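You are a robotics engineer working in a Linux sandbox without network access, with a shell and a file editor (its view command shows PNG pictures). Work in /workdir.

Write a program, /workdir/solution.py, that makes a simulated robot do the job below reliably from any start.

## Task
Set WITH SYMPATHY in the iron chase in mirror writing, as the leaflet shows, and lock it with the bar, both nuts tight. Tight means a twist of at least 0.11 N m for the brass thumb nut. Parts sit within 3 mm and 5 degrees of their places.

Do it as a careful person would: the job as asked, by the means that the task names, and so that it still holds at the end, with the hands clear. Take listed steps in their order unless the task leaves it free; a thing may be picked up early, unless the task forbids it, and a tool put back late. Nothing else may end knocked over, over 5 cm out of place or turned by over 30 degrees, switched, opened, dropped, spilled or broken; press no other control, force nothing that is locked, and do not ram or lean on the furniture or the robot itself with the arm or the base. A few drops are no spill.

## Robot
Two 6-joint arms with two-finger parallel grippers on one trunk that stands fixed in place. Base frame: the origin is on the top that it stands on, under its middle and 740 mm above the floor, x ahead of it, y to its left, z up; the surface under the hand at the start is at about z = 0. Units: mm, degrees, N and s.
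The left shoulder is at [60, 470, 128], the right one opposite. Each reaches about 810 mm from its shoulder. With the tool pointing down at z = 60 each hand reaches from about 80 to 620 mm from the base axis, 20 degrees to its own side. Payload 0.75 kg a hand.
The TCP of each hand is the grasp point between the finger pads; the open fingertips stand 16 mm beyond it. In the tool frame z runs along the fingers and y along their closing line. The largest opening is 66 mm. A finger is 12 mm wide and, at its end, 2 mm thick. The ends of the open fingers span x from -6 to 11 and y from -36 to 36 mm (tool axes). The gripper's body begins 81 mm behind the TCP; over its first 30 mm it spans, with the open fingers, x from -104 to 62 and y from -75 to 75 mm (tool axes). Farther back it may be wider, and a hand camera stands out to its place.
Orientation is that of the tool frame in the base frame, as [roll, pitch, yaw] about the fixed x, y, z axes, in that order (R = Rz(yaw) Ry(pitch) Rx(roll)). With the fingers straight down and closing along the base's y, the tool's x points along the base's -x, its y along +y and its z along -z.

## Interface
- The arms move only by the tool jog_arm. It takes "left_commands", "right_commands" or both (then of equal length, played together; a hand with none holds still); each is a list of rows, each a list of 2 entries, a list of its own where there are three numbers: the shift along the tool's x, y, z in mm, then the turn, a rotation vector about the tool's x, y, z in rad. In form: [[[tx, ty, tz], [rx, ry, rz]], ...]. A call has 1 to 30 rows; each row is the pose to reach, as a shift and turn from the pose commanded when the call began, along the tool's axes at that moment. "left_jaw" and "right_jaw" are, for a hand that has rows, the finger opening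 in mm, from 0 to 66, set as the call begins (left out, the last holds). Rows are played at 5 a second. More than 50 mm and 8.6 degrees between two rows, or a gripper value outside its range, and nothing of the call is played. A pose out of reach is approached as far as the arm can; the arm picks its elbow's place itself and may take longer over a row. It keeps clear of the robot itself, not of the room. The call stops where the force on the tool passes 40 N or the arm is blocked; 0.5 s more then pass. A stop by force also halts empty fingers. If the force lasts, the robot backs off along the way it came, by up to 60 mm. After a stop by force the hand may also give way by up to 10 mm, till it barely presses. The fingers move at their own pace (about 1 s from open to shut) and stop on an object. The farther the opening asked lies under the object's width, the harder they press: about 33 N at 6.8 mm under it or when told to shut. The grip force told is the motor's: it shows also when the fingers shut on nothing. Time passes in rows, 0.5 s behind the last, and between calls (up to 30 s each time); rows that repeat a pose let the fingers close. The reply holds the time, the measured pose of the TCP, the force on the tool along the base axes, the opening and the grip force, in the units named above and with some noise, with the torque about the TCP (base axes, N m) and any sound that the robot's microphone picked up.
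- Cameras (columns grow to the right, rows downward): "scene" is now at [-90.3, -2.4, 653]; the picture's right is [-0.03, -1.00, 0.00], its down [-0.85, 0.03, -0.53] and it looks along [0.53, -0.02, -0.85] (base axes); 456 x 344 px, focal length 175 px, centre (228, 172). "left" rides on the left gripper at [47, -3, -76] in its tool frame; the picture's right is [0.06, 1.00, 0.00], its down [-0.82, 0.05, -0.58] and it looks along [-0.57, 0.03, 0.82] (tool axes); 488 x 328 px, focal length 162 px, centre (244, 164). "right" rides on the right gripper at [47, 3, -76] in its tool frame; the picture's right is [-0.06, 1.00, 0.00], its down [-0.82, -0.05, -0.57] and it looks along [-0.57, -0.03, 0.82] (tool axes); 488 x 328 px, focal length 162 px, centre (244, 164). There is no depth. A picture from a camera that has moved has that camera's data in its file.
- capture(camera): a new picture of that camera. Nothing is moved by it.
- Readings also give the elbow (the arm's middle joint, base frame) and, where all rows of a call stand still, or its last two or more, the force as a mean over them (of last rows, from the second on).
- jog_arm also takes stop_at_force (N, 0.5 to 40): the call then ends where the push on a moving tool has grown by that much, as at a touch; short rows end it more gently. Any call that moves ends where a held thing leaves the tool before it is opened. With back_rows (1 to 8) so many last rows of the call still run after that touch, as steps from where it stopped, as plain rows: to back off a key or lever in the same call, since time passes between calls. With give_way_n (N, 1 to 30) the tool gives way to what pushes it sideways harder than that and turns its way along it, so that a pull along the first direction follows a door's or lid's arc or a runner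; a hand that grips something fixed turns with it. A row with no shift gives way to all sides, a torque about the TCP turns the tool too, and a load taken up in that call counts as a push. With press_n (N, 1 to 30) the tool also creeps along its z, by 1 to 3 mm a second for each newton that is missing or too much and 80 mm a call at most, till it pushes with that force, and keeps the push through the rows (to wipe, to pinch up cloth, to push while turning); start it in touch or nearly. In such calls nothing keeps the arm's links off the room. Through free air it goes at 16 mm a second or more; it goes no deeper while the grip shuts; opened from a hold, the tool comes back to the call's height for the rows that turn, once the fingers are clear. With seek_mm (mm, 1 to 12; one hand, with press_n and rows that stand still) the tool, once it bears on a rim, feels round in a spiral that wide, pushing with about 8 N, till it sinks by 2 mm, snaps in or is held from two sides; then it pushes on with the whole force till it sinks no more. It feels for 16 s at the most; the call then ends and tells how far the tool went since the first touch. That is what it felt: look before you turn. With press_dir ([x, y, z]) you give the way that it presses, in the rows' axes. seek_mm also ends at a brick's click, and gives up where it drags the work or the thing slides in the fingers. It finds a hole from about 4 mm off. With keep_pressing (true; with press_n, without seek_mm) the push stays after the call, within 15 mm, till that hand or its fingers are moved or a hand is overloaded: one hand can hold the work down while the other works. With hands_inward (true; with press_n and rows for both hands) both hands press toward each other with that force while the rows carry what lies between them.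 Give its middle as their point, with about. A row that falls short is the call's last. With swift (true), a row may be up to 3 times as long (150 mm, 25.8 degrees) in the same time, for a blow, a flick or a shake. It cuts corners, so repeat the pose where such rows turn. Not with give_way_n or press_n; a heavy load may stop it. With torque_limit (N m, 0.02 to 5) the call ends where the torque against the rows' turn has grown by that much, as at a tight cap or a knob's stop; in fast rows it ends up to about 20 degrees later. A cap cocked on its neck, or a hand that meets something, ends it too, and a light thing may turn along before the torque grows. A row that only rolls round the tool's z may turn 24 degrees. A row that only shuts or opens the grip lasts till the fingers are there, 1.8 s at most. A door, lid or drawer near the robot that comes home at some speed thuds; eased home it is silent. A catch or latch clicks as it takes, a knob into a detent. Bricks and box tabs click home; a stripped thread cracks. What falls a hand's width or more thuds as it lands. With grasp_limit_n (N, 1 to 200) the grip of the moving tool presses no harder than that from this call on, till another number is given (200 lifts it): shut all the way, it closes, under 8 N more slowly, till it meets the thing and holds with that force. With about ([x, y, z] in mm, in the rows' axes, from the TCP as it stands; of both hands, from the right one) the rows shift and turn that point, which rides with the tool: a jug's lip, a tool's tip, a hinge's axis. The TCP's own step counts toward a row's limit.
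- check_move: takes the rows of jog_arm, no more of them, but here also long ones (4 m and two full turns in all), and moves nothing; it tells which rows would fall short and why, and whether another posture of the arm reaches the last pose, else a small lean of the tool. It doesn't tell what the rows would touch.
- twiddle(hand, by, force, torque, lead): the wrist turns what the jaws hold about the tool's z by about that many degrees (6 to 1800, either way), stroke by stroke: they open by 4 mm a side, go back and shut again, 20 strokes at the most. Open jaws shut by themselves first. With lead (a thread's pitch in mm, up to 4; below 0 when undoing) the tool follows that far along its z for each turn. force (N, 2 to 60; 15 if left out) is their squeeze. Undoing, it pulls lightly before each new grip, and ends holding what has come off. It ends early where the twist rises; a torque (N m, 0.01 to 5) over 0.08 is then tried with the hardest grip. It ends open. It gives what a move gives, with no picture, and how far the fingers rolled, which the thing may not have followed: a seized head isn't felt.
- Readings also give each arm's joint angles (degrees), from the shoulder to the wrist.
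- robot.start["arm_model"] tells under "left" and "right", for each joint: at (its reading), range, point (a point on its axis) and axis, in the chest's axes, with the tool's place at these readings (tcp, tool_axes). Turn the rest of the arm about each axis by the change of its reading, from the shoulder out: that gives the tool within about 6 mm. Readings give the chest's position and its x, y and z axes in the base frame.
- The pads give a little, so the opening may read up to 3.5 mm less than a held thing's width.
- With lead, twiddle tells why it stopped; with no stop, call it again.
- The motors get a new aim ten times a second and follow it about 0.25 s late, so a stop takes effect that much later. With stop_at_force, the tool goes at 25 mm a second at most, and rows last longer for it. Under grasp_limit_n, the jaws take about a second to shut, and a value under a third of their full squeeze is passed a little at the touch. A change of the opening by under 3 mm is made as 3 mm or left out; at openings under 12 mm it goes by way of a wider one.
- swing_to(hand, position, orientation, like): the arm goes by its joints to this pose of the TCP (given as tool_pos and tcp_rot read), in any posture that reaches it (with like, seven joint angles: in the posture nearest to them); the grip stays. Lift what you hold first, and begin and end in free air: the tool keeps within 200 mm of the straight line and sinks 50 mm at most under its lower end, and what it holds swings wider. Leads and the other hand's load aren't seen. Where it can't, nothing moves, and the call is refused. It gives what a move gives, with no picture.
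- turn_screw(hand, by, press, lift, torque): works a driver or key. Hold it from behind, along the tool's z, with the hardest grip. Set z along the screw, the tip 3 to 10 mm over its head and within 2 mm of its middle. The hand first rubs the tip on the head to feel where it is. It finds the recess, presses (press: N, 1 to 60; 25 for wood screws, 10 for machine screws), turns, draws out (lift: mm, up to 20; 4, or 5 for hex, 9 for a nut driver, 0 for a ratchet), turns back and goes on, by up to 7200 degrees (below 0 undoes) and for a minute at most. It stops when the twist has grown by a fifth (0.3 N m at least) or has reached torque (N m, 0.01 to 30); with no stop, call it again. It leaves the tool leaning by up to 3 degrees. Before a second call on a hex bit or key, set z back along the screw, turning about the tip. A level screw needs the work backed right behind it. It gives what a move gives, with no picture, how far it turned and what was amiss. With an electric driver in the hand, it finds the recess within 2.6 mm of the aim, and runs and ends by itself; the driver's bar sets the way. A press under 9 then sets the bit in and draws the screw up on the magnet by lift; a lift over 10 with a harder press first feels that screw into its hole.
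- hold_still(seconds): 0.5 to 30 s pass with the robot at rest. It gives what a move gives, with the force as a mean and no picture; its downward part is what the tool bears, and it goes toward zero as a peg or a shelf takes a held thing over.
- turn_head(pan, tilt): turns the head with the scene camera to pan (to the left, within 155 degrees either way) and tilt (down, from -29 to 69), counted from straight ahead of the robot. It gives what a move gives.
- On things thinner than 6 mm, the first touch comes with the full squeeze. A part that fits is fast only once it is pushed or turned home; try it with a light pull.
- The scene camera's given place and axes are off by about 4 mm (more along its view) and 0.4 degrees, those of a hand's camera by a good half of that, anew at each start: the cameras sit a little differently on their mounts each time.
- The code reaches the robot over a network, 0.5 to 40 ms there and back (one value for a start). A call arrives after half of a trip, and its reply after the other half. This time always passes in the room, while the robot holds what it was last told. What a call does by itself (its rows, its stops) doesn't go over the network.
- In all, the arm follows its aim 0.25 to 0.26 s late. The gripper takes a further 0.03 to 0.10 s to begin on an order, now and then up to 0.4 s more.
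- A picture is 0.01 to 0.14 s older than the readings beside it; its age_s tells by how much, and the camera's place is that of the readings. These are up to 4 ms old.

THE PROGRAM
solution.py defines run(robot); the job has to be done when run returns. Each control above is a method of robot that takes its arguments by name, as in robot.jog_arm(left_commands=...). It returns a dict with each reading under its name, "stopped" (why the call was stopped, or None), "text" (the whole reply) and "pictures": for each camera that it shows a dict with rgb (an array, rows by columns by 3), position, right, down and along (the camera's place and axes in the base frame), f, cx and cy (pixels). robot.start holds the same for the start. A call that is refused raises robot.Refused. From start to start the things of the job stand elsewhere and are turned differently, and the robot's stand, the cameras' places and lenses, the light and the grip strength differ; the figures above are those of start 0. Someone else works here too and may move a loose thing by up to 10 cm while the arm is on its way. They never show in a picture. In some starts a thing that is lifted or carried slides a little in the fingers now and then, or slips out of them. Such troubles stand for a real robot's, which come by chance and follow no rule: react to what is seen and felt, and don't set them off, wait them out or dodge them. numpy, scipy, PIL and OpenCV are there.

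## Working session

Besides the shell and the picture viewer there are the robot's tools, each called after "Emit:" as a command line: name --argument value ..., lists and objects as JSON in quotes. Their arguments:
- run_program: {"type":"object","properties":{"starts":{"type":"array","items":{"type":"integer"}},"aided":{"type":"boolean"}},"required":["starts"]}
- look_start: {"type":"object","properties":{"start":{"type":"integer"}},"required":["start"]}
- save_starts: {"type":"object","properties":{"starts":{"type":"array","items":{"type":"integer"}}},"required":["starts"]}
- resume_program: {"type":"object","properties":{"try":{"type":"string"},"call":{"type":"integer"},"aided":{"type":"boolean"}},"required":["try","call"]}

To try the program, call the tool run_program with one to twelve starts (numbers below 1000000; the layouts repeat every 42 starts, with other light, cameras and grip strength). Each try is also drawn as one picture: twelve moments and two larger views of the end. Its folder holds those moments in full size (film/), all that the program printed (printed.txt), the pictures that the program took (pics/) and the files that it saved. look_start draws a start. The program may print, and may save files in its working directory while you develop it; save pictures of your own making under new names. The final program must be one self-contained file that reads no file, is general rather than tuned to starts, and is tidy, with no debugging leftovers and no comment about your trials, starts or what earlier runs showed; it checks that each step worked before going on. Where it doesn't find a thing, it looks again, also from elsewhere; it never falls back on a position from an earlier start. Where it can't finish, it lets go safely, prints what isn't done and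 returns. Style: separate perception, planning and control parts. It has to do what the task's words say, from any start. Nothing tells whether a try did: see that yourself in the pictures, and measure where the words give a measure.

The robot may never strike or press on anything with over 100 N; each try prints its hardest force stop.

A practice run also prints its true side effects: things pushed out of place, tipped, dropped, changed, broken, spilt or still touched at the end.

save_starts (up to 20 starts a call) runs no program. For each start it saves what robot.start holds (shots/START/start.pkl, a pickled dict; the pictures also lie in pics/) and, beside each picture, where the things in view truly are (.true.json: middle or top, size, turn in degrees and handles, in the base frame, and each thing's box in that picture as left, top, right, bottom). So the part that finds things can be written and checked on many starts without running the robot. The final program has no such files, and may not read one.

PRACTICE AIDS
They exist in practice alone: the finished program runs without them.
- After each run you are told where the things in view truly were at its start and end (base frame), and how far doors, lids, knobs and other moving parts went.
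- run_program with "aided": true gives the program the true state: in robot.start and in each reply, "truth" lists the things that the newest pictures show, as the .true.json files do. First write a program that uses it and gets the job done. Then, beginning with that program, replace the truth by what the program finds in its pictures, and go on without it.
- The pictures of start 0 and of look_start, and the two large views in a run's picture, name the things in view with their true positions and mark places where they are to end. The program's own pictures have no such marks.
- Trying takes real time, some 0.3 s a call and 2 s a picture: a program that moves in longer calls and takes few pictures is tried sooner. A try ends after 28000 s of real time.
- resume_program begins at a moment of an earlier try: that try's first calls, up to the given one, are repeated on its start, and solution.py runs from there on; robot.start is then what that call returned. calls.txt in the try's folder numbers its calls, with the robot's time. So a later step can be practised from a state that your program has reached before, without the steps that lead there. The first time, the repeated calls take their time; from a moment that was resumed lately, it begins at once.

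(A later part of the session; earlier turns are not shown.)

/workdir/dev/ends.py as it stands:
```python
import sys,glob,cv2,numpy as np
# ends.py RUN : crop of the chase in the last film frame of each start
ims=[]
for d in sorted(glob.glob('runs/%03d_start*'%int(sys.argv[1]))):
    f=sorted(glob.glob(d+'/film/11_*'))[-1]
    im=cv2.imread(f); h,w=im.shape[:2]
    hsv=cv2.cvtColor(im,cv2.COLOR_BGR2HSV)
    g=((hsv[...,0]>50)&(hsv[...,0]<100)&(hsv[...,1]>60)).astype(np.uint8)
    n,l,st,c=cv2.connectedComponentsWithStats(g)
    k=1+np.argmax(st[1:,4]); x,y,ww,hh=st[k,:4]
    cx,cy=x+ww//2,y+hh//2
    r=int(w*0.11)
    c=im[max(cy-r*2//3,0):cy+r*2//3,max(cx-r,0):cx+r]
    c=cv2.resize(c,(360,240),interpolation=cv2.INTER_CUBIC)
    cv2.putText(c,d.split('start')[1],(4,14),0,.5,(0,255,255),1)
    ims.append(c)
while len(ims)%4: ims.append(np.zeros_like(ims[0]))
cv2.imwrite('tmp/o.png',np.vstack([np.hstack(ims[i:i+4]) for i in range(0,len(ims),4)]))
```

View /workdir/tmp/o.png

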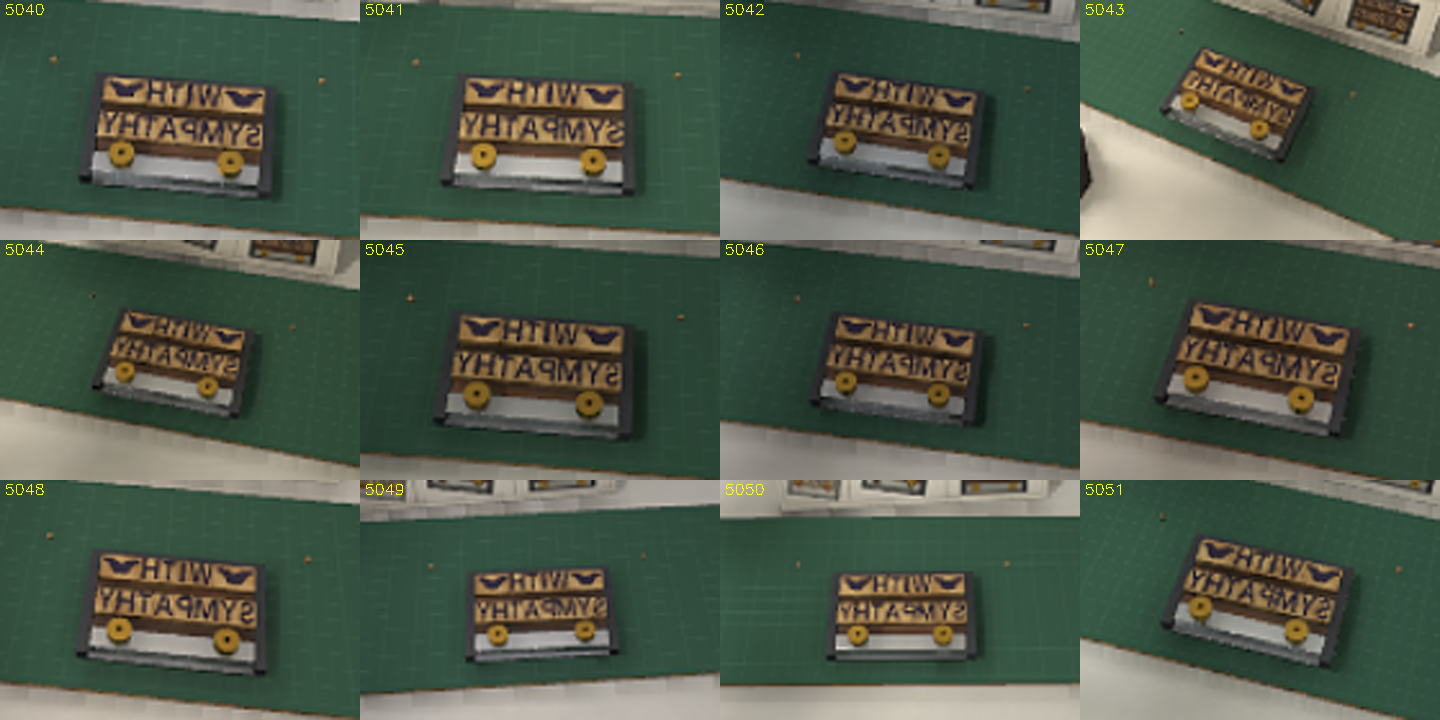

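View /workdir/runs/060_start5049/film.png

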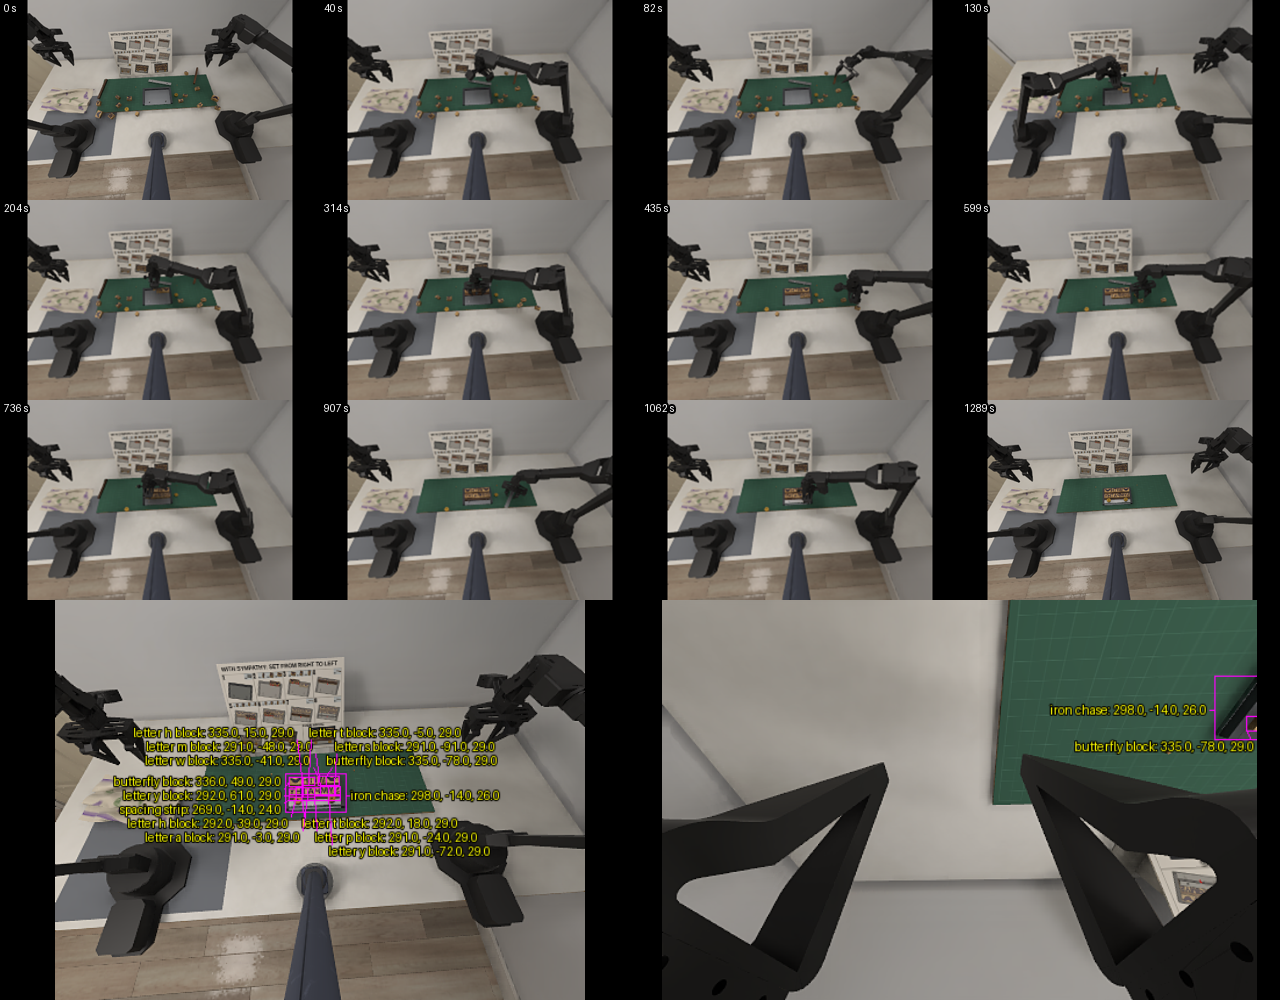

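Emit:
run_program --starts '[5052,5053,5054,5055,5056,5057,5058,5059,5060,5061,5062,5063]'

```text
start 5052: the program ran to its end; ended at 1119 s after 942 calls; force stops 0; side effects: none; picture: runs/061_start5052/film.png
truly, at the start (base frame, mm): iron chase middle [298.0, 35.0, 26.0], turned -90.0 degrees; butterfly block middle [182.0, 1.0, 18.0], turned -37.0 degrees; letter w block middle [284.0, 327.0, 23.0], turned -4.0 degrees; letter i block middle [450.0, 56.0, 23.0], turned 161.0 degrees; letter t block middle [410.0, 177.0, 23.0], turned 34.0 degrees; letter h block middle [168.0, -220.0, 12.0], turned 107.0 degrees; butterfly block middle [269.0, 467.0, 12.0], turned 15.0 degrees; letter s block middle [327.0, 309.0, 23.0], turned -30.0 degrees; letter y block middle [419.0, -343.0, 23.0], turned -42.0 degrees; letter m block middle [168.0, 195.0, 15.0], turned -76.0 degrees; letter p block middle [183.0, -53.0, 17.0], turned 72.0 degrees; letter a block middle [170.0, 349.0, 12.0], turned 68.0 degrees; letter t block middle [435.0, -282.0, 23.0], turned 134.0 degrees; letter h block middle [215.0, 295.0, 23.0], turned -133.0 degrees; letter y block middle [217.0, -140.0, 23.0], turned 55.0 degrees; spacing strip middle [400.0, 364.0, 18.0], turned -78.0 degrees
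truly, at the end (base frame, mm): iron chase middle [297.0, 35.0, 26.0], turned -90.0 degrees; butterfly block middle [335.0, 97.0, 29.0], turned -90.0 degrees; letter w block middle [335.0, 7.0, 29.0], turned -90.0 degrees; letter i block middle [335.0, 28.0, 29.0], turned 90.0 degrees; letter t block middle [335.0, 43.0, 29.0], turned -90.0 degrees; letter h block middle [291.0, 88.0, 29.0], turned -90.0 degrees; butterfly block middle [335.0, -29.0, 29.0], turned -90.0 degrees; letter s block middle [291.0, -43.0, 29.0], turned -90.0 degrees; letter y block middle [291.0, 109.0, 29.0], turned -90.0 degrees; letter m block middle [291.0, 1.0, 29.0], turned -90.0 degrees; letter p block middle [291.0, 24.0, 29.0], turned -90.0 degrees; letter a block middle [291.0, 46.0, 29.0], turned -90.0 degrees; letter t block middle [291.0, 67.0, 29.0], turned -90.0 degrees; letter h block middle [335.0, 64.0, 29.0], turned -90.0 degrees; letter y block middle [291.0, -23.0, 29.0], turned -90.0 degrees; spacing strip middle [313.0, 34.0, 24.0], turned 90.0 degrees
A nut is tightened to 0.24 N m.
A nut is tightened to 0.25 N m.
Set and locked.

start 5053: the program ran to its end; ended at 1089 s after 905 calls; force stops 0; side effects: none; picture: runs/061_start5053/film.png
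truly, at the start (base frame, mm): iron chase middle [297.0, 35.0, 26.0], turned -90.0 degrees; butterfly block middle [179.0, -154.0, 18.0], turned -57.0 degrees; letter w block middle [188.0, 310.0, 18.0], turned -174.0 degrees; letter i block middle [310.0, -151.0, 23.0], turned -96.0 degrees; letter t block middle [168.0, 200.0, 10.0], turned 143.0 degrees; letter h block middle [158.0, -232.0, 12.0], turned 60.0 degrees; butterfly block middle [181.0, 388.0, 18.0], turned -128.0 degrees; letter s block middle [301.0, 165.0, 23.0], turned -110.0 degrees; letter y block middle [467.0, -240.0, 23.0], turned 71.0 degrees; letter m block middle [306.0, 210.0, 23.0], turned -73.0 degrees; letter p block middle [251.0, -396.0, 10.0], turned 102.0 degrees; letter a block middle [249.0, 425.0, 23.0], turned -17.0 degrees; letter t block middle [312.0, -332.0, 23.0], turned -66.0 degrees; letter h block middle [176.0, 102.0, 11.0], turned 24.0 degrees; letter y block middle [187.0, -347.0, 18.0], turned 46.0 degrees; spacing strip middle [444.0, 314.0, 18.0], turned -88.0 degrees
truly, at the end (base frame, mm): iron chase middle [297.0, 35.0, 26.0], turned -90.0 degrees; butterfly block middle [334.0, -29.0, 29.0], turned -90.0 degrees; letter w block middle [335.0, 8.0, 29.0], turned -90.0 degrees; letter i block middle [335.0, 29.0, 29.0], turned -90.0 degrees; letter t block middle [291.0, 68.0, 29.0], turned -90.0 degrees; letter h block middle [335.0, 65.0, 29.0], turned -90.0 degrees; butterfly block middle [335.0, 98.0, 29.0], turned -90.0 degrees; letter s block middle [290.0, -42.0, 29.0], turned -90.0 degrees; letter y block middle [290.0, -22.0, 29.0], turned -90.0 degrees; letter m block middle [291.0, 2.0, 29.0], turned -90.0 degrees; letter p block middle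 [291.0, 26.0, 29.0], turned -90.0 degrees; letter a block middle [291.0, 47.0, 29.0], turned -90.0 degrees; letter t block middle [335.0, 44.0, 29.0], turned -90.0 degrees; letter h block middle [291.0, 89.0, 29.0], turned -90.0 degrees; letter y block middle [291.0, 110.0, 29.0], turned -90.0 degrees; spacing strip middle [313.0, 35.0, 24.0], turned 90.0 degrees
A nut is tightened to 0.24 N m.
A nut is tightened to 0.23 N m.
Set and locked.

start 5054: the program ran to its end; ended at 1010 s after 853 calls; force stops 0; side effects: none; picture: runs/061_start5054/film.png
truly, at the start (base frame, mm): iron chase middle [297.0, 35.0, 26.0], turned -90.0 degrees; butterfly block middle [182.0, -143.0, 18.0], turned -162.0 degrees; letter w block middle [189.0, 311.0, 19.0], turned 127.0 degrees; letter i block middle [409.0, -181.0, 23.0], turned -32.0 degrees; letter t block middle [268.0, 302.0, 23.0], turned 71.0 degrees; letter h block middle [158.0, -363.0, 12.0], turned 111.0 degrees; butterfly block middle [313.0, 419.0, 23.0], turned 25.0 degrees; letter s block middle [215.0, 247.0, 23.0], turned -76.0 degrees; letter y block middle [425.0, -251.0, 23.0], turned 137.0 degrees; letter m block middle [432.0, 229.0, 23.0], turned -125.0 degrees; letter p block middle [278.0, -313.0, 23.0], turned -10.0 degrees; letter a block middle [240.0, 451.0, 17.0], turned -159.0 degrees; letter t block middle [514.0, -243.0, 10.0], turned -149.0 degrees; letter h block middle [328.0, 271.0, 23.0], turned 7.0 degrees; letter y block middle [227.0, -308.0, 23.0], turned 52.0 degrees; spacing strip middle [400.0, 378.0, 18.0], turned -94.0 degrees
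truly, at the end (base frame, mm): iron chase middle [298.0, 35.0, 26.0], turned -90.0 degrees; butterfly block middle [335.0, 98.0, 29.0], turned -90.0 degrees; letter w block middle [335.0, 8.0, 29.0], turned -90.0 degrees; letter i block middle [335.0, 28.0, 29.0], turned -90.0 degrees; letter t block middle [335.0, 44.0, 29.0], turned -90.0 degrees; letter h block middle [291.0, 88.0, 29.0], turned -90.0 degrees; butterfly block middle [335.0, -29.0, 29.0], turned -90.0 degrees; letter s block middle [291.0, -42.0, 29.0], turned -90.0 degrees; letter y block middle [291.0, -23.0, 29.0], turned -90.0 degrees; letter m block middle [291.0, 1.0, 29.0], turned -90.0 degrees; letter p block middle [291.0, 25.0, 29.0], turned -90.0 degrees; letter a block middle [291.0, 46.0, 29.0], turned -90.0 degrees; letter t block middle [291.0, 67.0, 29.0], turned -90.0 degrees; letter h block middle [335.0, 64.0, 29.0], turned -90.0 degrees; letter y block middle [291.0, 109.0, 29.0], turned -90.0 degrees; spacing strip middle [313.0, 34.0, 24.0], turned 90.0 degrees
Trying again: the T was not where it had been seen.
A nut is tightened to 0.26 N m.
A nut is tightened to 0.23 N m.
Set and locked.

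start 5055: the program ran to its end; ended at 953 s after 773 calls; force stops 0; side effects: none; picture: runs/061_start5055/film.png
truly, at the start (base frame, mm): iron chase middle [297.0, 135.0, 26.0], turned -90.0 degrees; butterfly block middle [173.0, 13.0, 15.0], turned 87.0 degrees; letter w block middle [264.0, 444.0, 23.0], turned 130.0 degrees; letter i block middle [338.0, -68.0, 23.0], turned -85.0 degrees; letter t block middle [332.0, 312.0, 23.0], turned -126.0 degrees; letter h block middle [150.0, 47.0, 12.0], turned 179.0 degrees; butterfly block middle [266.0, 549.0, 19.0], turned 58.0 degrees; letter s block middle [237.0, 376.0, 23.0], turned -52.0 degrees; letter y block middle [434.0, -159.0, 23.0], turned -126.0 degrees; letter m block middle [434.0, 365.0, 23.0], turned 90.0 degrees; letter p block middle [158.0, 106.0, 12.0], turned -20.0 degrees; letter a block middle [202.0, 460.0, 23.0], turned 175.0 degrees; letter t block middle [321.0, -243.0, 23.0], turned 114.0 degrees; letter h block middle [253.0, 331.0, 23.0], turned 116.0 degrees; letter y block middle [244.0, -179.0, 23.0], turned 105.0 degrees; spacing strip middle [410.0, 517.0, 18.0], turned 176.0 degrees
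truly, at the end (base frame, mm): iron chase middle [298.0, 135.0, 26.0], turned -90.0 degrees; butterfly block middle [335.0, 198.0, 29.0], turned -90.0 degrees; letter w block middle [335.0, 107.0, 29.0], turned -90.0 degrees; letter i block middle [335.0, 128.0, 29.0], turned -90.0 degrees; letter t block middle [335.0, 143.0, 29.0], turned -90.0 degrees; letter h block middle [291.0, 188.0, 29.0], turned -90.0 degrees; butterfly block middle [335.0, 70.0, 29.0], turned -90.0 degrees; letter s block middle [291.0, 57.0, 29.0], turned -90.0 degrees; letter y block middle [291.0, 77.0, 29.0], turned -90.0 degrees; letter m block middle [291.0, 101.0, 29.0], turned -90.0 degrees; letter p block middle [291.0, 125.0, 29.0], turned -90.0 degrees; letter a block middle [291.0, 146.0, 29.0], turned -90.0 degrees; letter t block middle [291.0, 167.0, 29.0], turned -90.0 degrees; letter h block middle [335.0, 164.0, 29.0], turned -90.0 degrees; letter y block middle [291.0, 209.0, 29.0], turned -90.0 degrees; spacing strip middle [313.0, 134.0, 24.0], turned -90.0 degrees
Trying again: the H was not where it had been seen.
A nut is tightened to 0.25 N m.
A nut is tightened to 0.25 N m.
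Set and locked.

start 5056: the program ran to its end; ended at 1105 s after 946 calls; force stops 0; side effects: none; picture: runs/061_start5056/film.png
truly, at the start (base frame, mm): iron chase middle [297.0, 35.0, 26.0], turned -90.0 degrees; butterfly block middle [261.0, -382.0, 17.0], turned 3.0 degrees; letter w block middle [245.0, 324.0, 23.0], turned -91.0 degrees; letter i block middle [464.0, -63.0, 23.0], turned -135.0 degrees; letter t block middle [423.0, 280.0, 23.0], turned 82.0 degrees; letter h block middle [175.0, -311.0, 12.0], turned 104.0 degrees; butterfly block middle [298.0, 424.0, 23.0], turned -122.0 degrees; letter s block middle [202.0, 273.0, 23.0], turned -162.0 degrees; letter y block middle [368.0, -391.0, 11.0], turned -64.0 degrees; letter m block middle [317.0, 190.0, 23.0], turned -123.0 degrees; letter p block middle [157.0, 6.0, 12.0], turned 144.0 degrees; letter a block middle [211.0, 401.0, 23.0], turned -105.0 degrees; letter t block middle [315.0, -300.0, 23.0], turned 139.0 degrees; letter h block middle [327.0, 281.0, 23.0], turned -118.0 degrees; letter y block middle [214.0, -223.0, 23.0], turned 3.0 degrees; spacing strip middle [363.0, 351.0, 18.0], turned 179.0 degrees
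truly, at the end (base frame, mm): iron chase middle [297.0, 34.0, 26.0], turned -90.0 degrees; butterfly block middle [335.0, 96.0, 29.0], turned -90.0 degrees; letter w block middle [334.0, 7.0, 29.0], turned -90.0 degrees; letter i block middle [334.0, 27.0, 29.0], turned -90.0 degrees; letter t block middle [335.0, 43.0, 29.0], turned -90.0 degrees; letter h block middle [291.0, 88.0, 29.0], turned -90.0 degrees; butterfly block middle [334.0, -30.0, 29.0], turned -90.0 degrees; letter s block middle [290.0, -43.0, 29.0], turned -91.0 degrees; letter y block middle [291.0, 109.0, 29.0], turned -90.0 degrees; letter m block middle [290.0, 1.0, 29.0], turned -90.0 degrees; letter p block middle [290.0, 24.0, 29.0], turned -90.0 degrees; letter a block middle [291.0, 46.0, 29.0], turned -90.0 degrees; letter t block middle [291.0, 67.0, 29.0], turned -90.0 degrees; letter h block middle [335.0, 63.0, 29.0], turned -90.0 degrees; letter y block middle [290.0, -23.0, 29.0], turned -90.0 degrees; spacing strip middle [312.0, 33.0, 24.0], turned -90.0 degrees
Trying again: left arm stopped in row 4 (left hand): the held thing left the tool.
Trying again: the nut is not on its stud.
A nut is tightened to 0.27 N m.
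A nut is tightened to 0.24 N m.
Set and locked.

start 5057: the program ran to its end; ended at 984 s after 792 calls; force stops 0; side effects: none; picture: runs/061_start5057/film.png
truly, at the start (base frame, mm): iron chase middle [298.0, 235.0, 26.0], turned -90.0 degrees; butterfly block middle [165.0, 96.0, 12.0], turned 150.0 degrees; letter w block middle [212.0, 543.0, 23.0], turned 91.0 degrees; letter i block middle [293.0, 81.0, 23.0], turned -68.0 degrees; letter t block middle [352.0, 429.0, 23.0], turned 130.0 degrees; letter h block middle [247.0, 19.0, 23.0], turned -89.0 degrees; butterfly block middle [274.0, 618.0, 23.0], turned 101.0 degrees; letter s block middle [399.0, 377.0, 23.0], turned 174.0 degrees; letter y block middle [341.0, -130.0, 23.0], turned -113.0 degrees; letter m block middle [301.0, 489.0, 23.0], turned 144.0 degrees; letter p block middle [279.0, -108.0, 23.0], turned 25.0 degrees; letter a block middle [172.0, 626.0, 12.0], turned -147.0 degrees; letter t block middle [319.0, -23.0, 23.0], turned -61.0 degrees; letter h block middle [330.0, 373.0, 23.0], turned -96.0 degrees; letter y block middle [165.0, -71.0, 12.0], turned 161.0 degrees; spacing strip middle [400.0, 590.0, 18.0], turned 61.0 degrees
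truly, at the end (base frame, mm): iron chase middle [298.0, 235.0, 26.0], turned -90.0 degrees; butterfly block middle [335.0, 298.0, 29.0], turned -90.0 degrees; letter w block middle [335.0, 207.0, 29.0], turned -90.0 degrees; letter i block middle [335.0, 228.0, 29.0], turned 90.0 degrees; letter t block middle [335.0, 243.0, 29.0], turned -90.0 degrees; letter h block middle [291.0, 287.0, 29.0], turned -90.0 degrees; butterfly block middle [335.0, 170.0, 29.0], turned -90.0 degrees; letter s block middle [291.0, 157.0, 29.0], turned -90.0 degrees; letter y block middle [291.0, 177.0, 29.0], turned -90.0 degrees; letter m block middle [291.0, 201.0, 29.0], turned -90.0 degrees; letter p block middle [291.0, 224.0, 29.0], turned -90.0 degrees; letter a block middle [291.0, 246.0, 29.0], turned -90.0 degrees; letter t block middle [291.0, 267.0, 29.0], turned -90.0 degrees; letter h block middle [335.0, 264.0, 29.0], turned -90.0 degrees; letter y block middle [291.0, 309.0, 29.0], turned -90.0 degrees; spacing strip middle [313.0, 234.0, 24.0], turned 90.0 degrees
Trying again: the H was not where it had been seen.
Trying again: the Y met something on its way.
A nut is tightened to 0.25 N m.
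A nut is tightened to 0.24 N m.
Set and locked.

start 5058: the program ran to its end; ended at 1034 s after 873 calls; force stops 0; side effects: none; picture: runs/061_start5058/film.png
truly, at the start (base frame, mm): iron chase middle [298.0, 235.0, 26.0], turned -90.0 degrees; butterfly block middle [177.0, -15.0, 12.0], turned 101.0 degrees; letter w block middle [202.0, 536.0, 23.0], turned 121.0 degrees; letter i block middle [468.0, 34.0, 23.0], turned -61.0 degrees; letter t block middle [423.0, 374.0, 23.0], turned 131.0 degrees; letter h block middle [162.0, 79.0, 12.0], turned -82.0 degrees; butterfly block middle [254.0, 596.0, 23.0], turned 127.0 degrees; letter s block middle [426.0, 494.0, 23.0], turned 81.0 degrees; letter y block middle [382.0, -157.0, 23.0], turned 91.0 degrees; letter m block middle [360.0, 473.0, 23.0], turned -40.0 degrees; letter p block middle [171.0, 151.0, 12.0], turned -30.0 degrees; letter a block middle [188.0, 592.0, 18.0], turned 124.0 degrees; letter t block middle [389.0, -27.0, 23.0], turned 116.0 degrees; letter h block middle [348.0, 379.0, 23.0], turned -155.0 degrees; letter y block middle [203.0, -157.0, 23.0], turned 82.0 degrees; spacing strip middle [438.0, 593.0, 18.0], turned -148.0 degrees
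truly, at the end (base frame, mm): iron chase middle [297.0, 235.0, 26.0], turned -90.0 degrees; butterfly block middle [335.0, 297.0, 29.0], turned -90.0 degrees; letter w block middle [335.0, 208.0, 29.0], turned -90.0 degrees; letter i block middle [335.0, 228.0, 29.0], turned -90.0 degrees; letter t block middle [335.0, 244.0, 29.0], turned -90.0 degrees; letter h block middle [291.0, 288.0, 29.0], turned -90.0 degrees; butterfly block middle [335.0, 171.0, 29.0], turned -90.0 degrees; letter s block middle [291.0, 158.0, 29.0], turned -90.0 degrees; letter y block middle [291.0, 309.0, 29.0], turned -90.0 degrees; letter m block middle [291.0, 201.0, 29.0], turned -90.0 degrees; letter p block middle [291.0, 225.0, 29.0], turned -90.0 degrees; letter a block middle [291.0, 246.0, 29.0], turned -90.0 degrees; letter t block middle [291.0, 267.0, 29.0], turned -90.0 degrees; letter h block middle [335.0, 264.0, 29.0], turned -90.0 degrees; letter y block middle [291.0, 177.0, 29.0], turned -90.0 degrees; spacing strip middle [313.0, 234.0, 24.0], turned -90.0 degrees
Trying again: the grip on the H failed.
Trying again: the H was not where it had been seen.
A nut is tightened to 0.24 N m.
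A nut is tightened to 0.26 N m.
Set and locked.

start 5059: the program ran to its end; ended at 1141 s after 1136 calls; force stops 0; side effects: none; picture: runs/061_start5059/film.png
truly, at the start (base frame, mm): iron chase middle [298.0, 235.0, 26.0], turned -90.0 degrees; butterfly block middle [254.0, -64.0, 23.0], turned 103.0 degrees; letter w block middle [189.0, 498.0, 19.0], turned -48.0 degrees; letter i block middle [441.0, 193.0, 23.0], turned -96.0 degrees; letter t block middle [429.0, 501.0, 23.0], turned 140.0 degrees; letter h block middle [170.0, -133.0, 12.0], turned 150.0 degrees; butterfly block middle [148.0, 610.0, 12.0], turned 54.0 degrees; letter s block middle [180.0, 290.0, 9.0], turned 177.0 degrees; letter y block middle [429.0, -114.0, 23.0], turned -49.0 degrees; letter m block middle [398.0, 352.0, 23.0], turned -2.0 degrees; letter p block middle [164.0, 103.0, 12.0], turned -108.0 degrees; letter a block middle [283.0, 605.0, 23.0], turned 71.0 degrees; letter t block middle [320.0, -3.0, 23.0], turned -126.0 degrees; letter h block middle [269.0, 434.0, 23.0], turned -176.0 degrees; letter y block middle [230.0, -178.0, 18.0], turned 139.0 degrees; spacing strip middle [433.0, 600.0, 18.0], turned 11.0 degrees
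truly, at the end (base frame, mm): iron chase middle [297.0, 235.0, 26.0], turned -90.0 degrees; butterfly block middle [335.0, 171.0, 29.0], turned -90.0 degrees; letter w block middle [335.0, 208.0, 29.0], turned -90.0 degrees; letter i block middle [335.0, 228.0, 29.0], turned -90.0 degrees; letter t block middle [335.0, 244.0, 29.0], turned -90.0 degrees; letter h block middle [291.0, 287.0, 29.0], turned -90.0 degrees; butterfly block middle [335.0, 298.0, 29.0], turned -90.0 degrees; letter s block middle [291.0, 157.0, 29.0], turned -90.0 degrees; letter y block middle [291.0, 177.0, 29.0], turned -90.0 degrees; letter m block middle [291.0, 201.0, 29.0], turned -90.0 degrees; letter p block middle [291.0, 224.0, 29.0], turned -90.0 degrees; letter a block middle [291.0, 246.0, 29.0], turned -90.0 degrees; letter t block middle [291.0, 267.0, 29.0], turned -90.0 degrees; letter h block middle [335.0, 264.0, 29.0], turned -90.0 degrees; letter y block middle [291.0, 310.0, 29.0], turned -90.0 degrees; spacing strip middle [313.0, 234.0, 24.0], turned 90.0 degrees
Trying again: the W has turned in the fingers.
Trying again: the T was not where it had been seen.
Trying again: right arm stopped in row 5 (right hand): the held thing left the tool.
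A nut is tightened to 0.25 N m.
A nut is tightened to 0.29 N m.
Set and locked.

start 5060: the program ran to its end; ended at 1228 s after 1055 calls; force stops 0; side effects: none; picture: runs/061_start5060/film.png
truly, at the start (base frame, mm): iron chase middle [297.0, 35.0, 26.0], turned -90.0 degrees; butterfly block middle [178.0, -113.0, 17.0], turned -45.0 degrees; letter w block middle [166.0, 325.0, 15.0], turned -18.0 degrees; letter i block middle [448.0, -99.0, 23.0], turned -37.0 degrees; letter t block middle [321.0, 178.0, 23.0], turned 4.0 degrees; letter h block middle [165.0, -208.0, 12.0], turned 61.0 degrees; butterfly block middle [278.0, 386.0, 23.0], turned -171.0 degrees; letter s block middle [317.0, 306.0, 23.0], turned 43.0 degrees; letter y block middle [319.0, -347.0, 23.0], turned -81.0 degrees; letter m block middle [370.0, 237.0, 23.0], turned 16.0 degrees; letter p block middle [161.0, 26.0, 12.0], turned 154.0 degrees; letter a block middle [183.0, 455.0, 12.0], turned 8.0 degrees; letter t block middle [416.0, -235.0, 23.0], turned -123.0 degrees; letter h block middle [215.0, 193.0, 23.0], turned -54.0 degrees; letter y block middle [226.0, -341.0, 23.0], turned -153.0 degrees; spacing strip middle [473.0, 296.0, 18.0], turned 8.0 degrees
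truly, at the end (base frame, mm): iron chase middle [297.0, 35.0, 26.0], turned -90.0 degrees; butterfly block middle [335.0, 98.0, 29.0], turned -90.0 degrees; letter w block middle [335.0, 8.0, 29.0], turned -90.0 degrees; letter i block middle [335.0, 28.0, 29.0], turned 90.0 degrees; letter t block middle [335.0, 44.0, 29.0], turned -90.0 degrees; letter h block middle [291.0, 89.0, 29.0], turned -90.0 degrees; butterfly block middle [334.0, -29.0, 29.0], turned -90.0 degrees; letter s block middle [290.0, -42.0, 29.0], turned -90.0 degrees; letter y block middle [290.0, -22.0, 29.0], turned -90.0 degrees; letter m block middle [290.0, 2.0, 29.0], turned -90.0 degrees; letter p block middle [291.0, 26.0, 29.0], turned -91.0 degrees; letter a block middle [291.0, 47.0, 29.0], turned -90.0 degrees; letter t block middle [291.0, 68.0, 29.0], turned -91.0 degrees; letter h block middle [335.0, 64.0, 29.0], turned -90.0 degrees; letter y block middle [291.0, 111.0, 29.0], turned -90.0 degrees; spacing strip middle [313.0, 34.0, 24.0], turned 90.0 degrees
Trying again: the W was not where it had been seen.
Trying again: right arm stopped in row 7 (right hand): the held thing left the tool.
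Trying again: right arm stopped in row 4 (right hand): the held thing left the tool.
Trying again: the nut is not on its stud.
A nut is tightened to 0.25 N m.
A nut is tightened to 0.24 N m.
Set and locked.

start 5061: the program ran to its end; ended at 1056 s after 1034 calls; force stops 0; side effects: none; picture: runs/061_start5061/film.png
truly, at the start (base frame, mm): iron chase middle [297.0, 135.0, 26.0], turned -90.0 degrees; butterfly block middle [173.0, 140.0, 12.0], turned -92.0 degrees; letter w block middle [202.0, 425.0, 23.0], turned -108.0 degrees; letter i block middle [464.0, 199.0, 23.0], turned -51.0 degrees; letter t block middle [171.0, 248.0, 15.0], turned 89.0 degrees; letter h block middle [156.0, -254.0, 12.0], turned 69.0 degrees; butterfly block middle [242.0, 501.0, 23.0], turned -122.0 degrees; letter s block middle [289.0, 305.0, 23.0], turned 3.0 degrees; letter y block middle [463.0, -95.0, 23.0], turned 16.0 degrees; letter m block middle [290.0, 404.0, 23.0], turned 6.0 degrees; letter p block middle [224.0, -251.0, 23.0], turned 86.0 degrees; letter a block middle [181.0, 521.0, 16.0], turned 78.0 degrees; letter t block middle [438.0, -163.0, 23.0], turned -65.0 degrees; letter h block middle [245.0, 357.0, 23.0], turned -82.0 degrees; letter y block middle [182.0, -155.0, 12.0], turned -27.0 degrees; spacing strip middle [452.0, 476.0, 18.0], turned 165.0 degrees
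truly, at the end (base frame, mm): iron chase middle [298.0, 135.0, 26.0], turned -90.0 degrees; butterfly block middle [335.0, 197.0, 29.0], turned -90.0 degrees; letter w block middle [335.0, 108.0, 29.0], turned -90.0 degrees; letter i block middle [335.0, 128.0, 29.0], turned 90.0 degrees; letter t block middle [291.0, 168.0, 29.0], turned -90.0 degrees; letter h block middle [291.0, 188.0, 29.0], turned -90.0 degrees; butterfly block middle [335.0, 71.0, 29.0], turned -90.0 degrees; letter s block middle [291.0, 58.0, 29.0], turned -90.0 degrees; letter y block middle [291.0, 210.0, 29.0], turned -90.0 degrees; letter m block middle [291.0, 101.0, 29.0], turned -90.0 degrees; letter p block middle [291.0, 125.0, 29.0], turned -90.0 degrees; letter a block middle [291.0, 147.0, 29.0], turned -90.0 degrees; letter t block middle [335.0, 144.0, 29.0], turned -90.0 degrees; letter h block middle [335.0, 164.0, 29.0], turned -90.0 degrees; letter y block middle [291.0, 77.0, 29.0], turned -90.0 degrees; spacing strip middle [313.0, 134.0, 24.0], turned -90.0 degrees
Trying again: the P met something on its way.
A nut is tightened to 0.27 N m.
A nut is tightened to 0.25 N m.
Set and locked.

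start 5062: the program ran to its end; ended at 1083 s after 860 calls; force stops 0; side effects: none; picture: runs/061_start5062/film.png
truly, at the start (base frame, mm): iron chase middle [298.0, 235.0, 26.0], turned -90.0 degrees; butterfly block middle [206.0, -29.0, 23.0], turned 137.0 degrees; letter w block middle [318.0, 651.0, 17.0], turned 0.0 degrees; letter i block middle [285.0, 76.0, 23.0], turned 15.0 degrees; letter t block middle [337.0, 430.0, 23.0], turned 169.0 degrees; letter h block middle [176.0, 169.0, 12.0], turned 168.0 degrees; butterfly block middle [184.0, 659.0, 12.0], turned -116.0 degrees; letter s block middle [380.0, 438.0, 23.0], turned 168.0 degrees; letter y block middle [427.0, -9.0, 23.0], turned -51.0 degrees; letter m block middle [313.0, 504.0, 23.0], turned -109.0 degrees; letter p block middle [218.0, 69.0, 23.0], turned 37.0 degrees; letter a block middle [228.0, 604.0, 23.0], turned -1.0 degrees; letter t block middle [436.0, -75.0, 23.0], turned -147.0 degrees; letter h block middle [214.0, 430.0, 23.0], turned -43.0 degrees; letter y block middle [156.0, 43.0, 12.0], turned -82.0 degrees; spacing strip middle [432.0, 517.0, 18.0], turned -25.0 degrees
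truly, at the end (base frame, mm): iron chase middle [298.0, 234.0, 26.0], turned -90.0 degrees; butterfly block middle [335.0, 298.0, 29.0], turned -90.0 degrees; letter w block middle [336.0, 207.0, 29.0], turned -90.0 degrees; letter i block middle [336.0, 228.0, 29.0], turned 90.0 degrees; letter t block middle [336.0, 243.0, 29.0], turned -90.0 degrees; letter h block middle [335.0, 264.0, 29.0], turned -90.0 degrees; butterfly block middle [336.0, 170.0, 29.0], turned -90.0 degrees; letter s block middle [292.0, 157.0, 29.0], turned -90.0 degrees; letter y block middle [291.0, 177.0, 29.0], turned -90.0 degrees; letter m block middle [291.0, 201.0, 29.0], turned -90.0 degrees; letter p block middle [291.0, 224.0, 29.0], turned -90.0 degrees; letter a block middle [291.0, 246.0, 29.0], turned -90.0 degrees; letter t block middle [291.0, 267.0, 29.0], turned -90.0 degrees; letter h block middle [291.0, 287.0, 29.0], turned -90.0 degrees; letter y block middle [291.0, 309.0, 29.0], turned -90.0 degrees; spacing strip middle [313.0, 234.0, 24.0], turned 90.0 degrees
Trying again: the grip on the I failed.
Trying again: the I was not where it had been seen.
A nut is tightened to 0.24 N m.
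A nut is tightened to 0.24 N m.
Set and locked.

start 5063: the program ran to its end; ended at 961 s after 770 calls; force stops 0; side effects: none; picture: runs/061_start5063/film.png
truly, at the start (base frame, mm): iron chase middle [297.0, 35.0, 26.0], turned -90.0 degrees; butterfly block middle [214.0, -201.0, 23.0], turned -86.0 degrees; letter w block middle [343.0, 456.0, 16.0], turned -110.0 degrees; letter i block middle [450.0, 43.0, 23.0], turned 3.0 degrees; letter t block middle [271.0, 185.0, 23.0], turned 177.0 degrees; letter h block middle [170.0, -150.0, 11.0], turned -77.0 degrees; butterfly block middle [307.0, 366.0, 23.0], turned -138.0 degrees; letter s block middle [220.0, 286.0, 23.0], turned -4.0 degrees; letter y block middle [332.0, -332.0, 23.0], turned 104.0 degrees; letter m block middle [351.0, 233.0, 23.0], turned 4.0 degrees; letter p block middle [145.0, -298.0, 12.0], turned 52.0 degrees; letter a block middle [147.0, 356.0, 12.0], turned 162.0 degrees; letter t block middle [466.0, -208.0, 23.0], turned -34.0 degrees; letter h block middle [372.0, 167.0, 23.0], turned 86.0 degrees; letter y block middle [201.0, -347.0, 23.0], turned 149.0 degrees; spacing strip middle [440.0, 400.0, 18.0], turned -128.0 degrees
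truly, at the end (base frame, mm): iron chase middle [298.0, 35.0, 26.0], turned -90.0 degrees; butterfly block middle [335.0, -29.0, 29.0], turned -90.0 degrees; letter w block middle [335.0, 8.0, 29.0], turned -90.0 degrees; letter i block middle [335.0, 28.0, 29.0], turned -90.0 degrees; letter t block middle [335.0, 44.0, 29.0], turned -90.0 degrees; letter h block middle [291.0, 88.0, 29.0], turned -90.0 degrees; butterfly block middle [335.0, 97.0, 29.0], turned -90.0 degrees; letter s block middle [291.0, -42.0, 29.0], turned -90.0 degrees; letter y block middle [291.0, -23.0, 29.0], turned -90.0 degrees; letter m block middle [291.0, 1.0, 29.0], turned -90.0 degrees; letter p block middle [291.0, 25.0, 29.0], turned -90.0 degrees; letter a block middle [291.0, 46.0, 29.0], turned -90.0 degrees; letter t block middle [291.0, 67.0, 29.0], turned -90.0 degrees; letter h block middle [335.0, 64.0, 29.0], turned -90.0 degrees; letter y block middle [291.0, 109.0, 29.0], turned -90.0 degrees; spacing strip middle [313.0, 34.0, 24.0], turned -90.0 degrees
Trying again: the H was not where it had been seen.
A nut is tightened to 0.24 N m.
A nut is tightened to 0.25 N m.
Set and locked.
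```

```bash
cd /workdir; python3 dev/ends.py 61; for s in 5056 5060; do grep -n "left the tool" runs/061_start$s/calls.txt | cut -c1-200; tail -1 runs/061_start$s/calls.txt | cut -c1-200; done; head -5 runs/061_start5056/calls.txt | cut -c1-200
```

```text
946 1104.6 s jog_arm
1055 1228.2 s jog_arm
1 3.3 s swing_to
2 4.2 s jog_arm
3 5.9 s swing_to
4 6.9 s jog_arm
5 6.9 s capture
```

View /workdir/tmp/o.png

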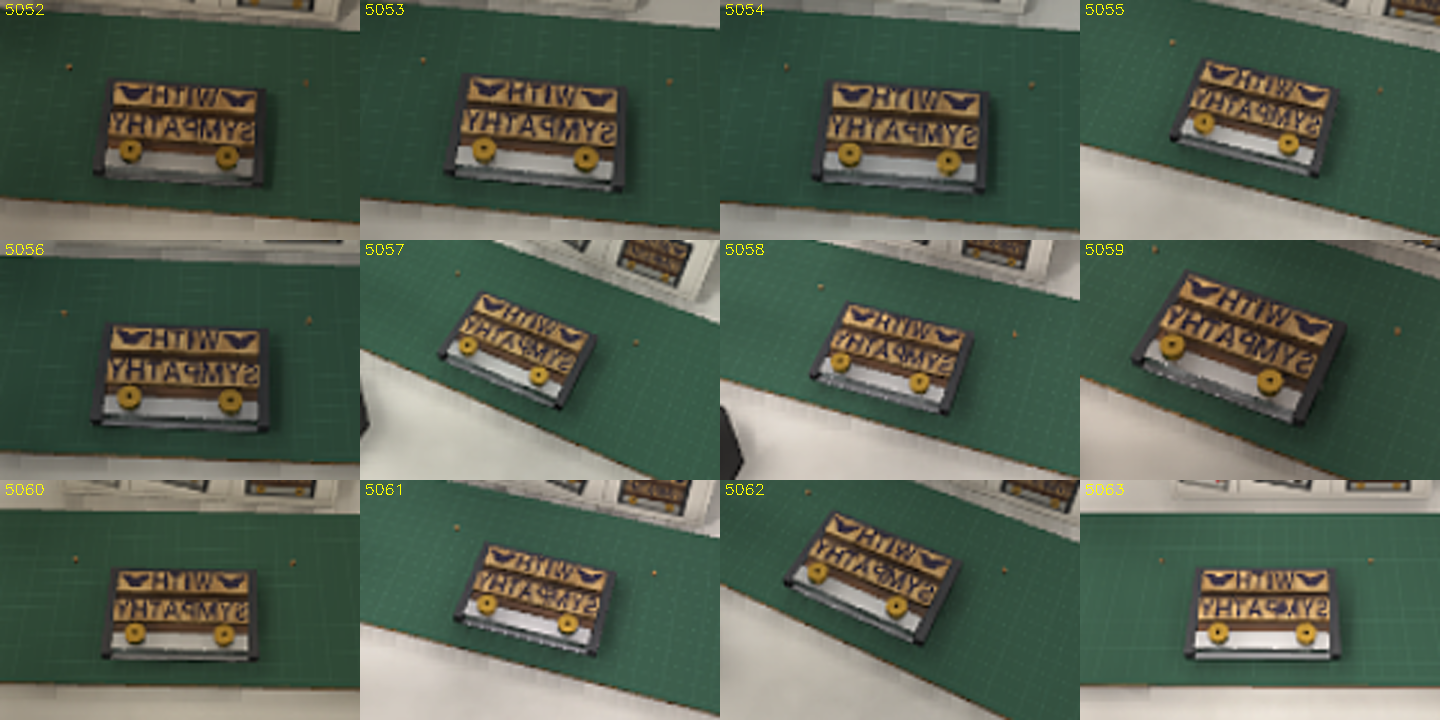

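```bash
cd /workdir && for s in 5056 5060; do echo $s; ls runs/061_start$s/pics | grep png | sort -n | tail -60 | tr '\n' ' '; echo; done; cat runs/061_start5056/printed.txt; sed -n 1,3p dev/crop.py
```

```text
5056
628_right.png 639_right.png 652_right.png 655_left.png 663_left.png 665_left.png 672_left.png 674_left.png 681_left.png 683_left.png 685_left.png 687_left.png 690_left.png 703_left.png 705_left.png 707_left.png 709_left.png 711_left.png 713_left.png 715_left.png 717_left.png 719_left.png 728_left.png 730_left.png 735_left.png 744_left.png 746_left.png 756_left.png 758_left.png 761_left.png 825_left.png 827_left.png 829_left.png 832_right.png 834_right.png 850_right.png 853_left.png 862_left.png 869_left.png 871_left.png 884_left.png 886_left.png 892_left.png 894_left.png 896_left.png 898_left.png 902_left.png 904_left.png 909_left.png 911_left.png 915_left.png 917_left.png 919_left.png 921_left.png 925_left.png 927_left.png 998_left.png 1000_left.png 1002_left.png 1004_left.png 
5060
680_right.png 682_right.png 684_right.png 686_right.png 688_right.png 690_right.png 693_left.png 695_left.png 698_right.png 708_right.png 719_right.png 721_right.png 730_right.png 743_right.png 746_left.png 753_left.png 755_left.png 762_left.png 765_left.png 767_left.png 769_left.png 771_left.png 779_left.png 781_left.png 789_left.png 807_left.png 810_right.png 824_right.png 826_right.png 828_right.png 831_right.png 834_left.png 836_left.png 838_left.png 847_left.png 849_left.png 857_left.png 919_left.png 921_left.png 923_left.png 925_left.png 927_left.png 940_left.png 943_right.png 951_right.png 958_right.png 962_left.png 971_left.png 978_left.png 980_left.png 988_left.png 995_left.png 997_left.png 1006_left.png 1008_left.png 1010_left.png 1110_left.png 1112_left.png 1114_left.png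 1116_left.png 
Trying again: left arm stopped in row 4 (left hand): the held thing left the tool.
Trying again: the nut is not on its stud.
A nut is tightened to 0.27 N m.
A nut is tightened to 0.24 N m.
Set and locked.
# crop.py run start t0 t1 [size] : central crops of pictures between two clock times, several runs separated by '/'
import sys; sys.path.insert(0,'/workdir/dev')
from replay import *
```

```bash
cd /workdir && python3 - <<'E'
import cv2,numpy as np
rows=[]
def row(s,names):
    ims=[]
    for n in names:
        im=cv2.imread(f'runs/061_start{s}/pics/{n}.png')[20:240,134:354].copy()
        cv2.putText(im,f'{s} {n}',(3,12),0,.4,(0,255,255),1); ims.append(im)
    rows.append(np.hstack(ims))
row(5056,['672_left','674_left','681_left','683_left','685_left','687_left'])
row(5056,['690_left','703_left','705_left','707_left','709_left','728_left'])
row(5060,['746_left','753_left','755_left','762_left','771_left','779_left'])
row(5060,['781_left','789_left','807_left','810_right','824_right','826_right'])
cv2.imwrite('tmp/o.png',np.vstack(rows))
E
sed -n '640,690p' runs/061_start5056/calls.txt | tr '\n' ';'
```

```text
640 673.7 s capture;641 674.9 s jog_arm;642 676.6 s jog_arm;643 677.5 s jog_arm;644 678.9 s jog_arm;645 680.0 s jog_arm;646 681.8 s jog_arm;647 682.6 s swing_to;648 683.5 s jog_arm;649 684.4 s jog_arm;650 685.4 s jog_arm;651 686.5 s jog_arm;652 687.9 s jog_arm;653 688.0 s capture;654 691.2 s jog_arm;655 691.2 s capture;656 692.4 s jog_arm;657 692.4 s capture;658 694.6 s jog_arm;659 694.7 s capture;660 695.9 s jog_arm;661 695.9 s capture;662 698.1 s jog_arm;663 698.1 s capture;664 700.9 s jog_arm;665 701.0 s capture;666 702.8 s jog_arm;667 702.8 s capture;668 706.9 s jog_arm;669 706.9 s capture;670 708.1 s jog_arm;671 709.9 s jog_arm;672 710.9 s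 jog_arm;673 712.0 s jog_arm;674 713.2 s jog_arm;675 714.5 s jog_arm;676 716.3 s jog_arm;677 716.3 s capture;678 717.7 s jog_arm;679 717.8 s capture;680 719.5 s jog_arm;681 721.3 s jog_arm;682 723.0 s jog_arm;683 724.9 s jog_arm;684 725.0 s capture;685 726.4 s jog_arm;686 727.5 s jog_arm;687 728.6 s jog_arm;688 730.3 s jog_arm;689 731.2 s jog_arm;690 732.3 s jog_arm;
```

View /workdir/tmp/o.png

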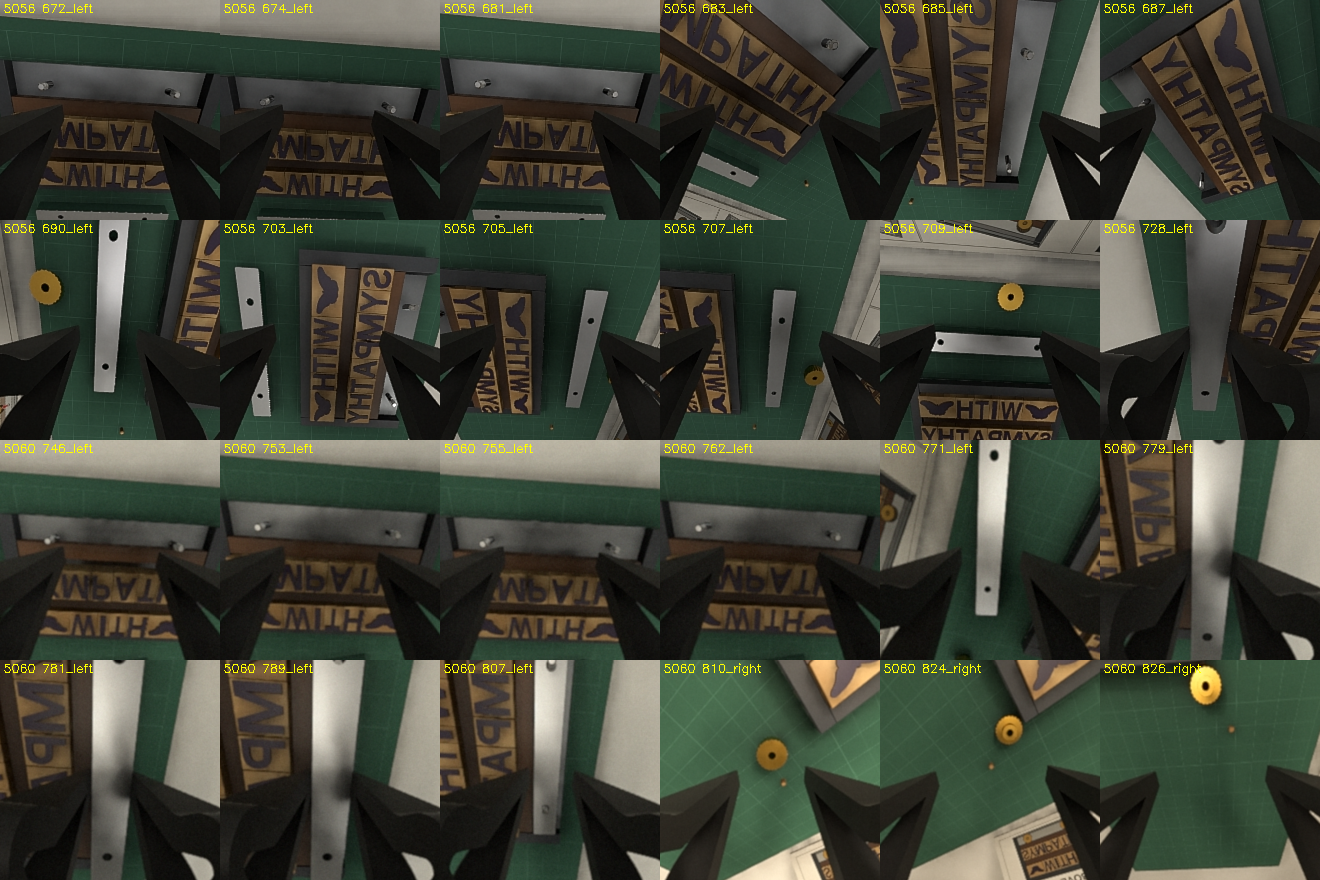

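```bash
cd /workdir && python3 - <<'E'
import cv2,numpy as np
rows=[]
def row(s,names):
    ims=[]
    for n in names:
        im=cv2.imread(f'runs/061_start{s}/pics/{n}.png')[20:240,134:354].copy()
        cv2.putText(im,f'{s} {n}',(3,12),0,.4,(0,255,255),1); ims.append(im)
    rows.append(np.hstack(ims))
row(5056,['744_left','746_left','756_left','758_left','761_left','825_left'])
row(5056,['827_left','829_left','832_right','834_right','850_right','853_left'])
row(5060,['828_right','831_right','834_left','836_left','838_left','847_left'])
row(5060,['849_left','857_left','919_left','921_left','923_left','925_left'])
row(5060,['927_left','940_left','943_right','951_right','958_right','962_left'])
cv2.imwrite('tmp/o.png',np.vstack(rows))
E
```

```text
(no output)
```

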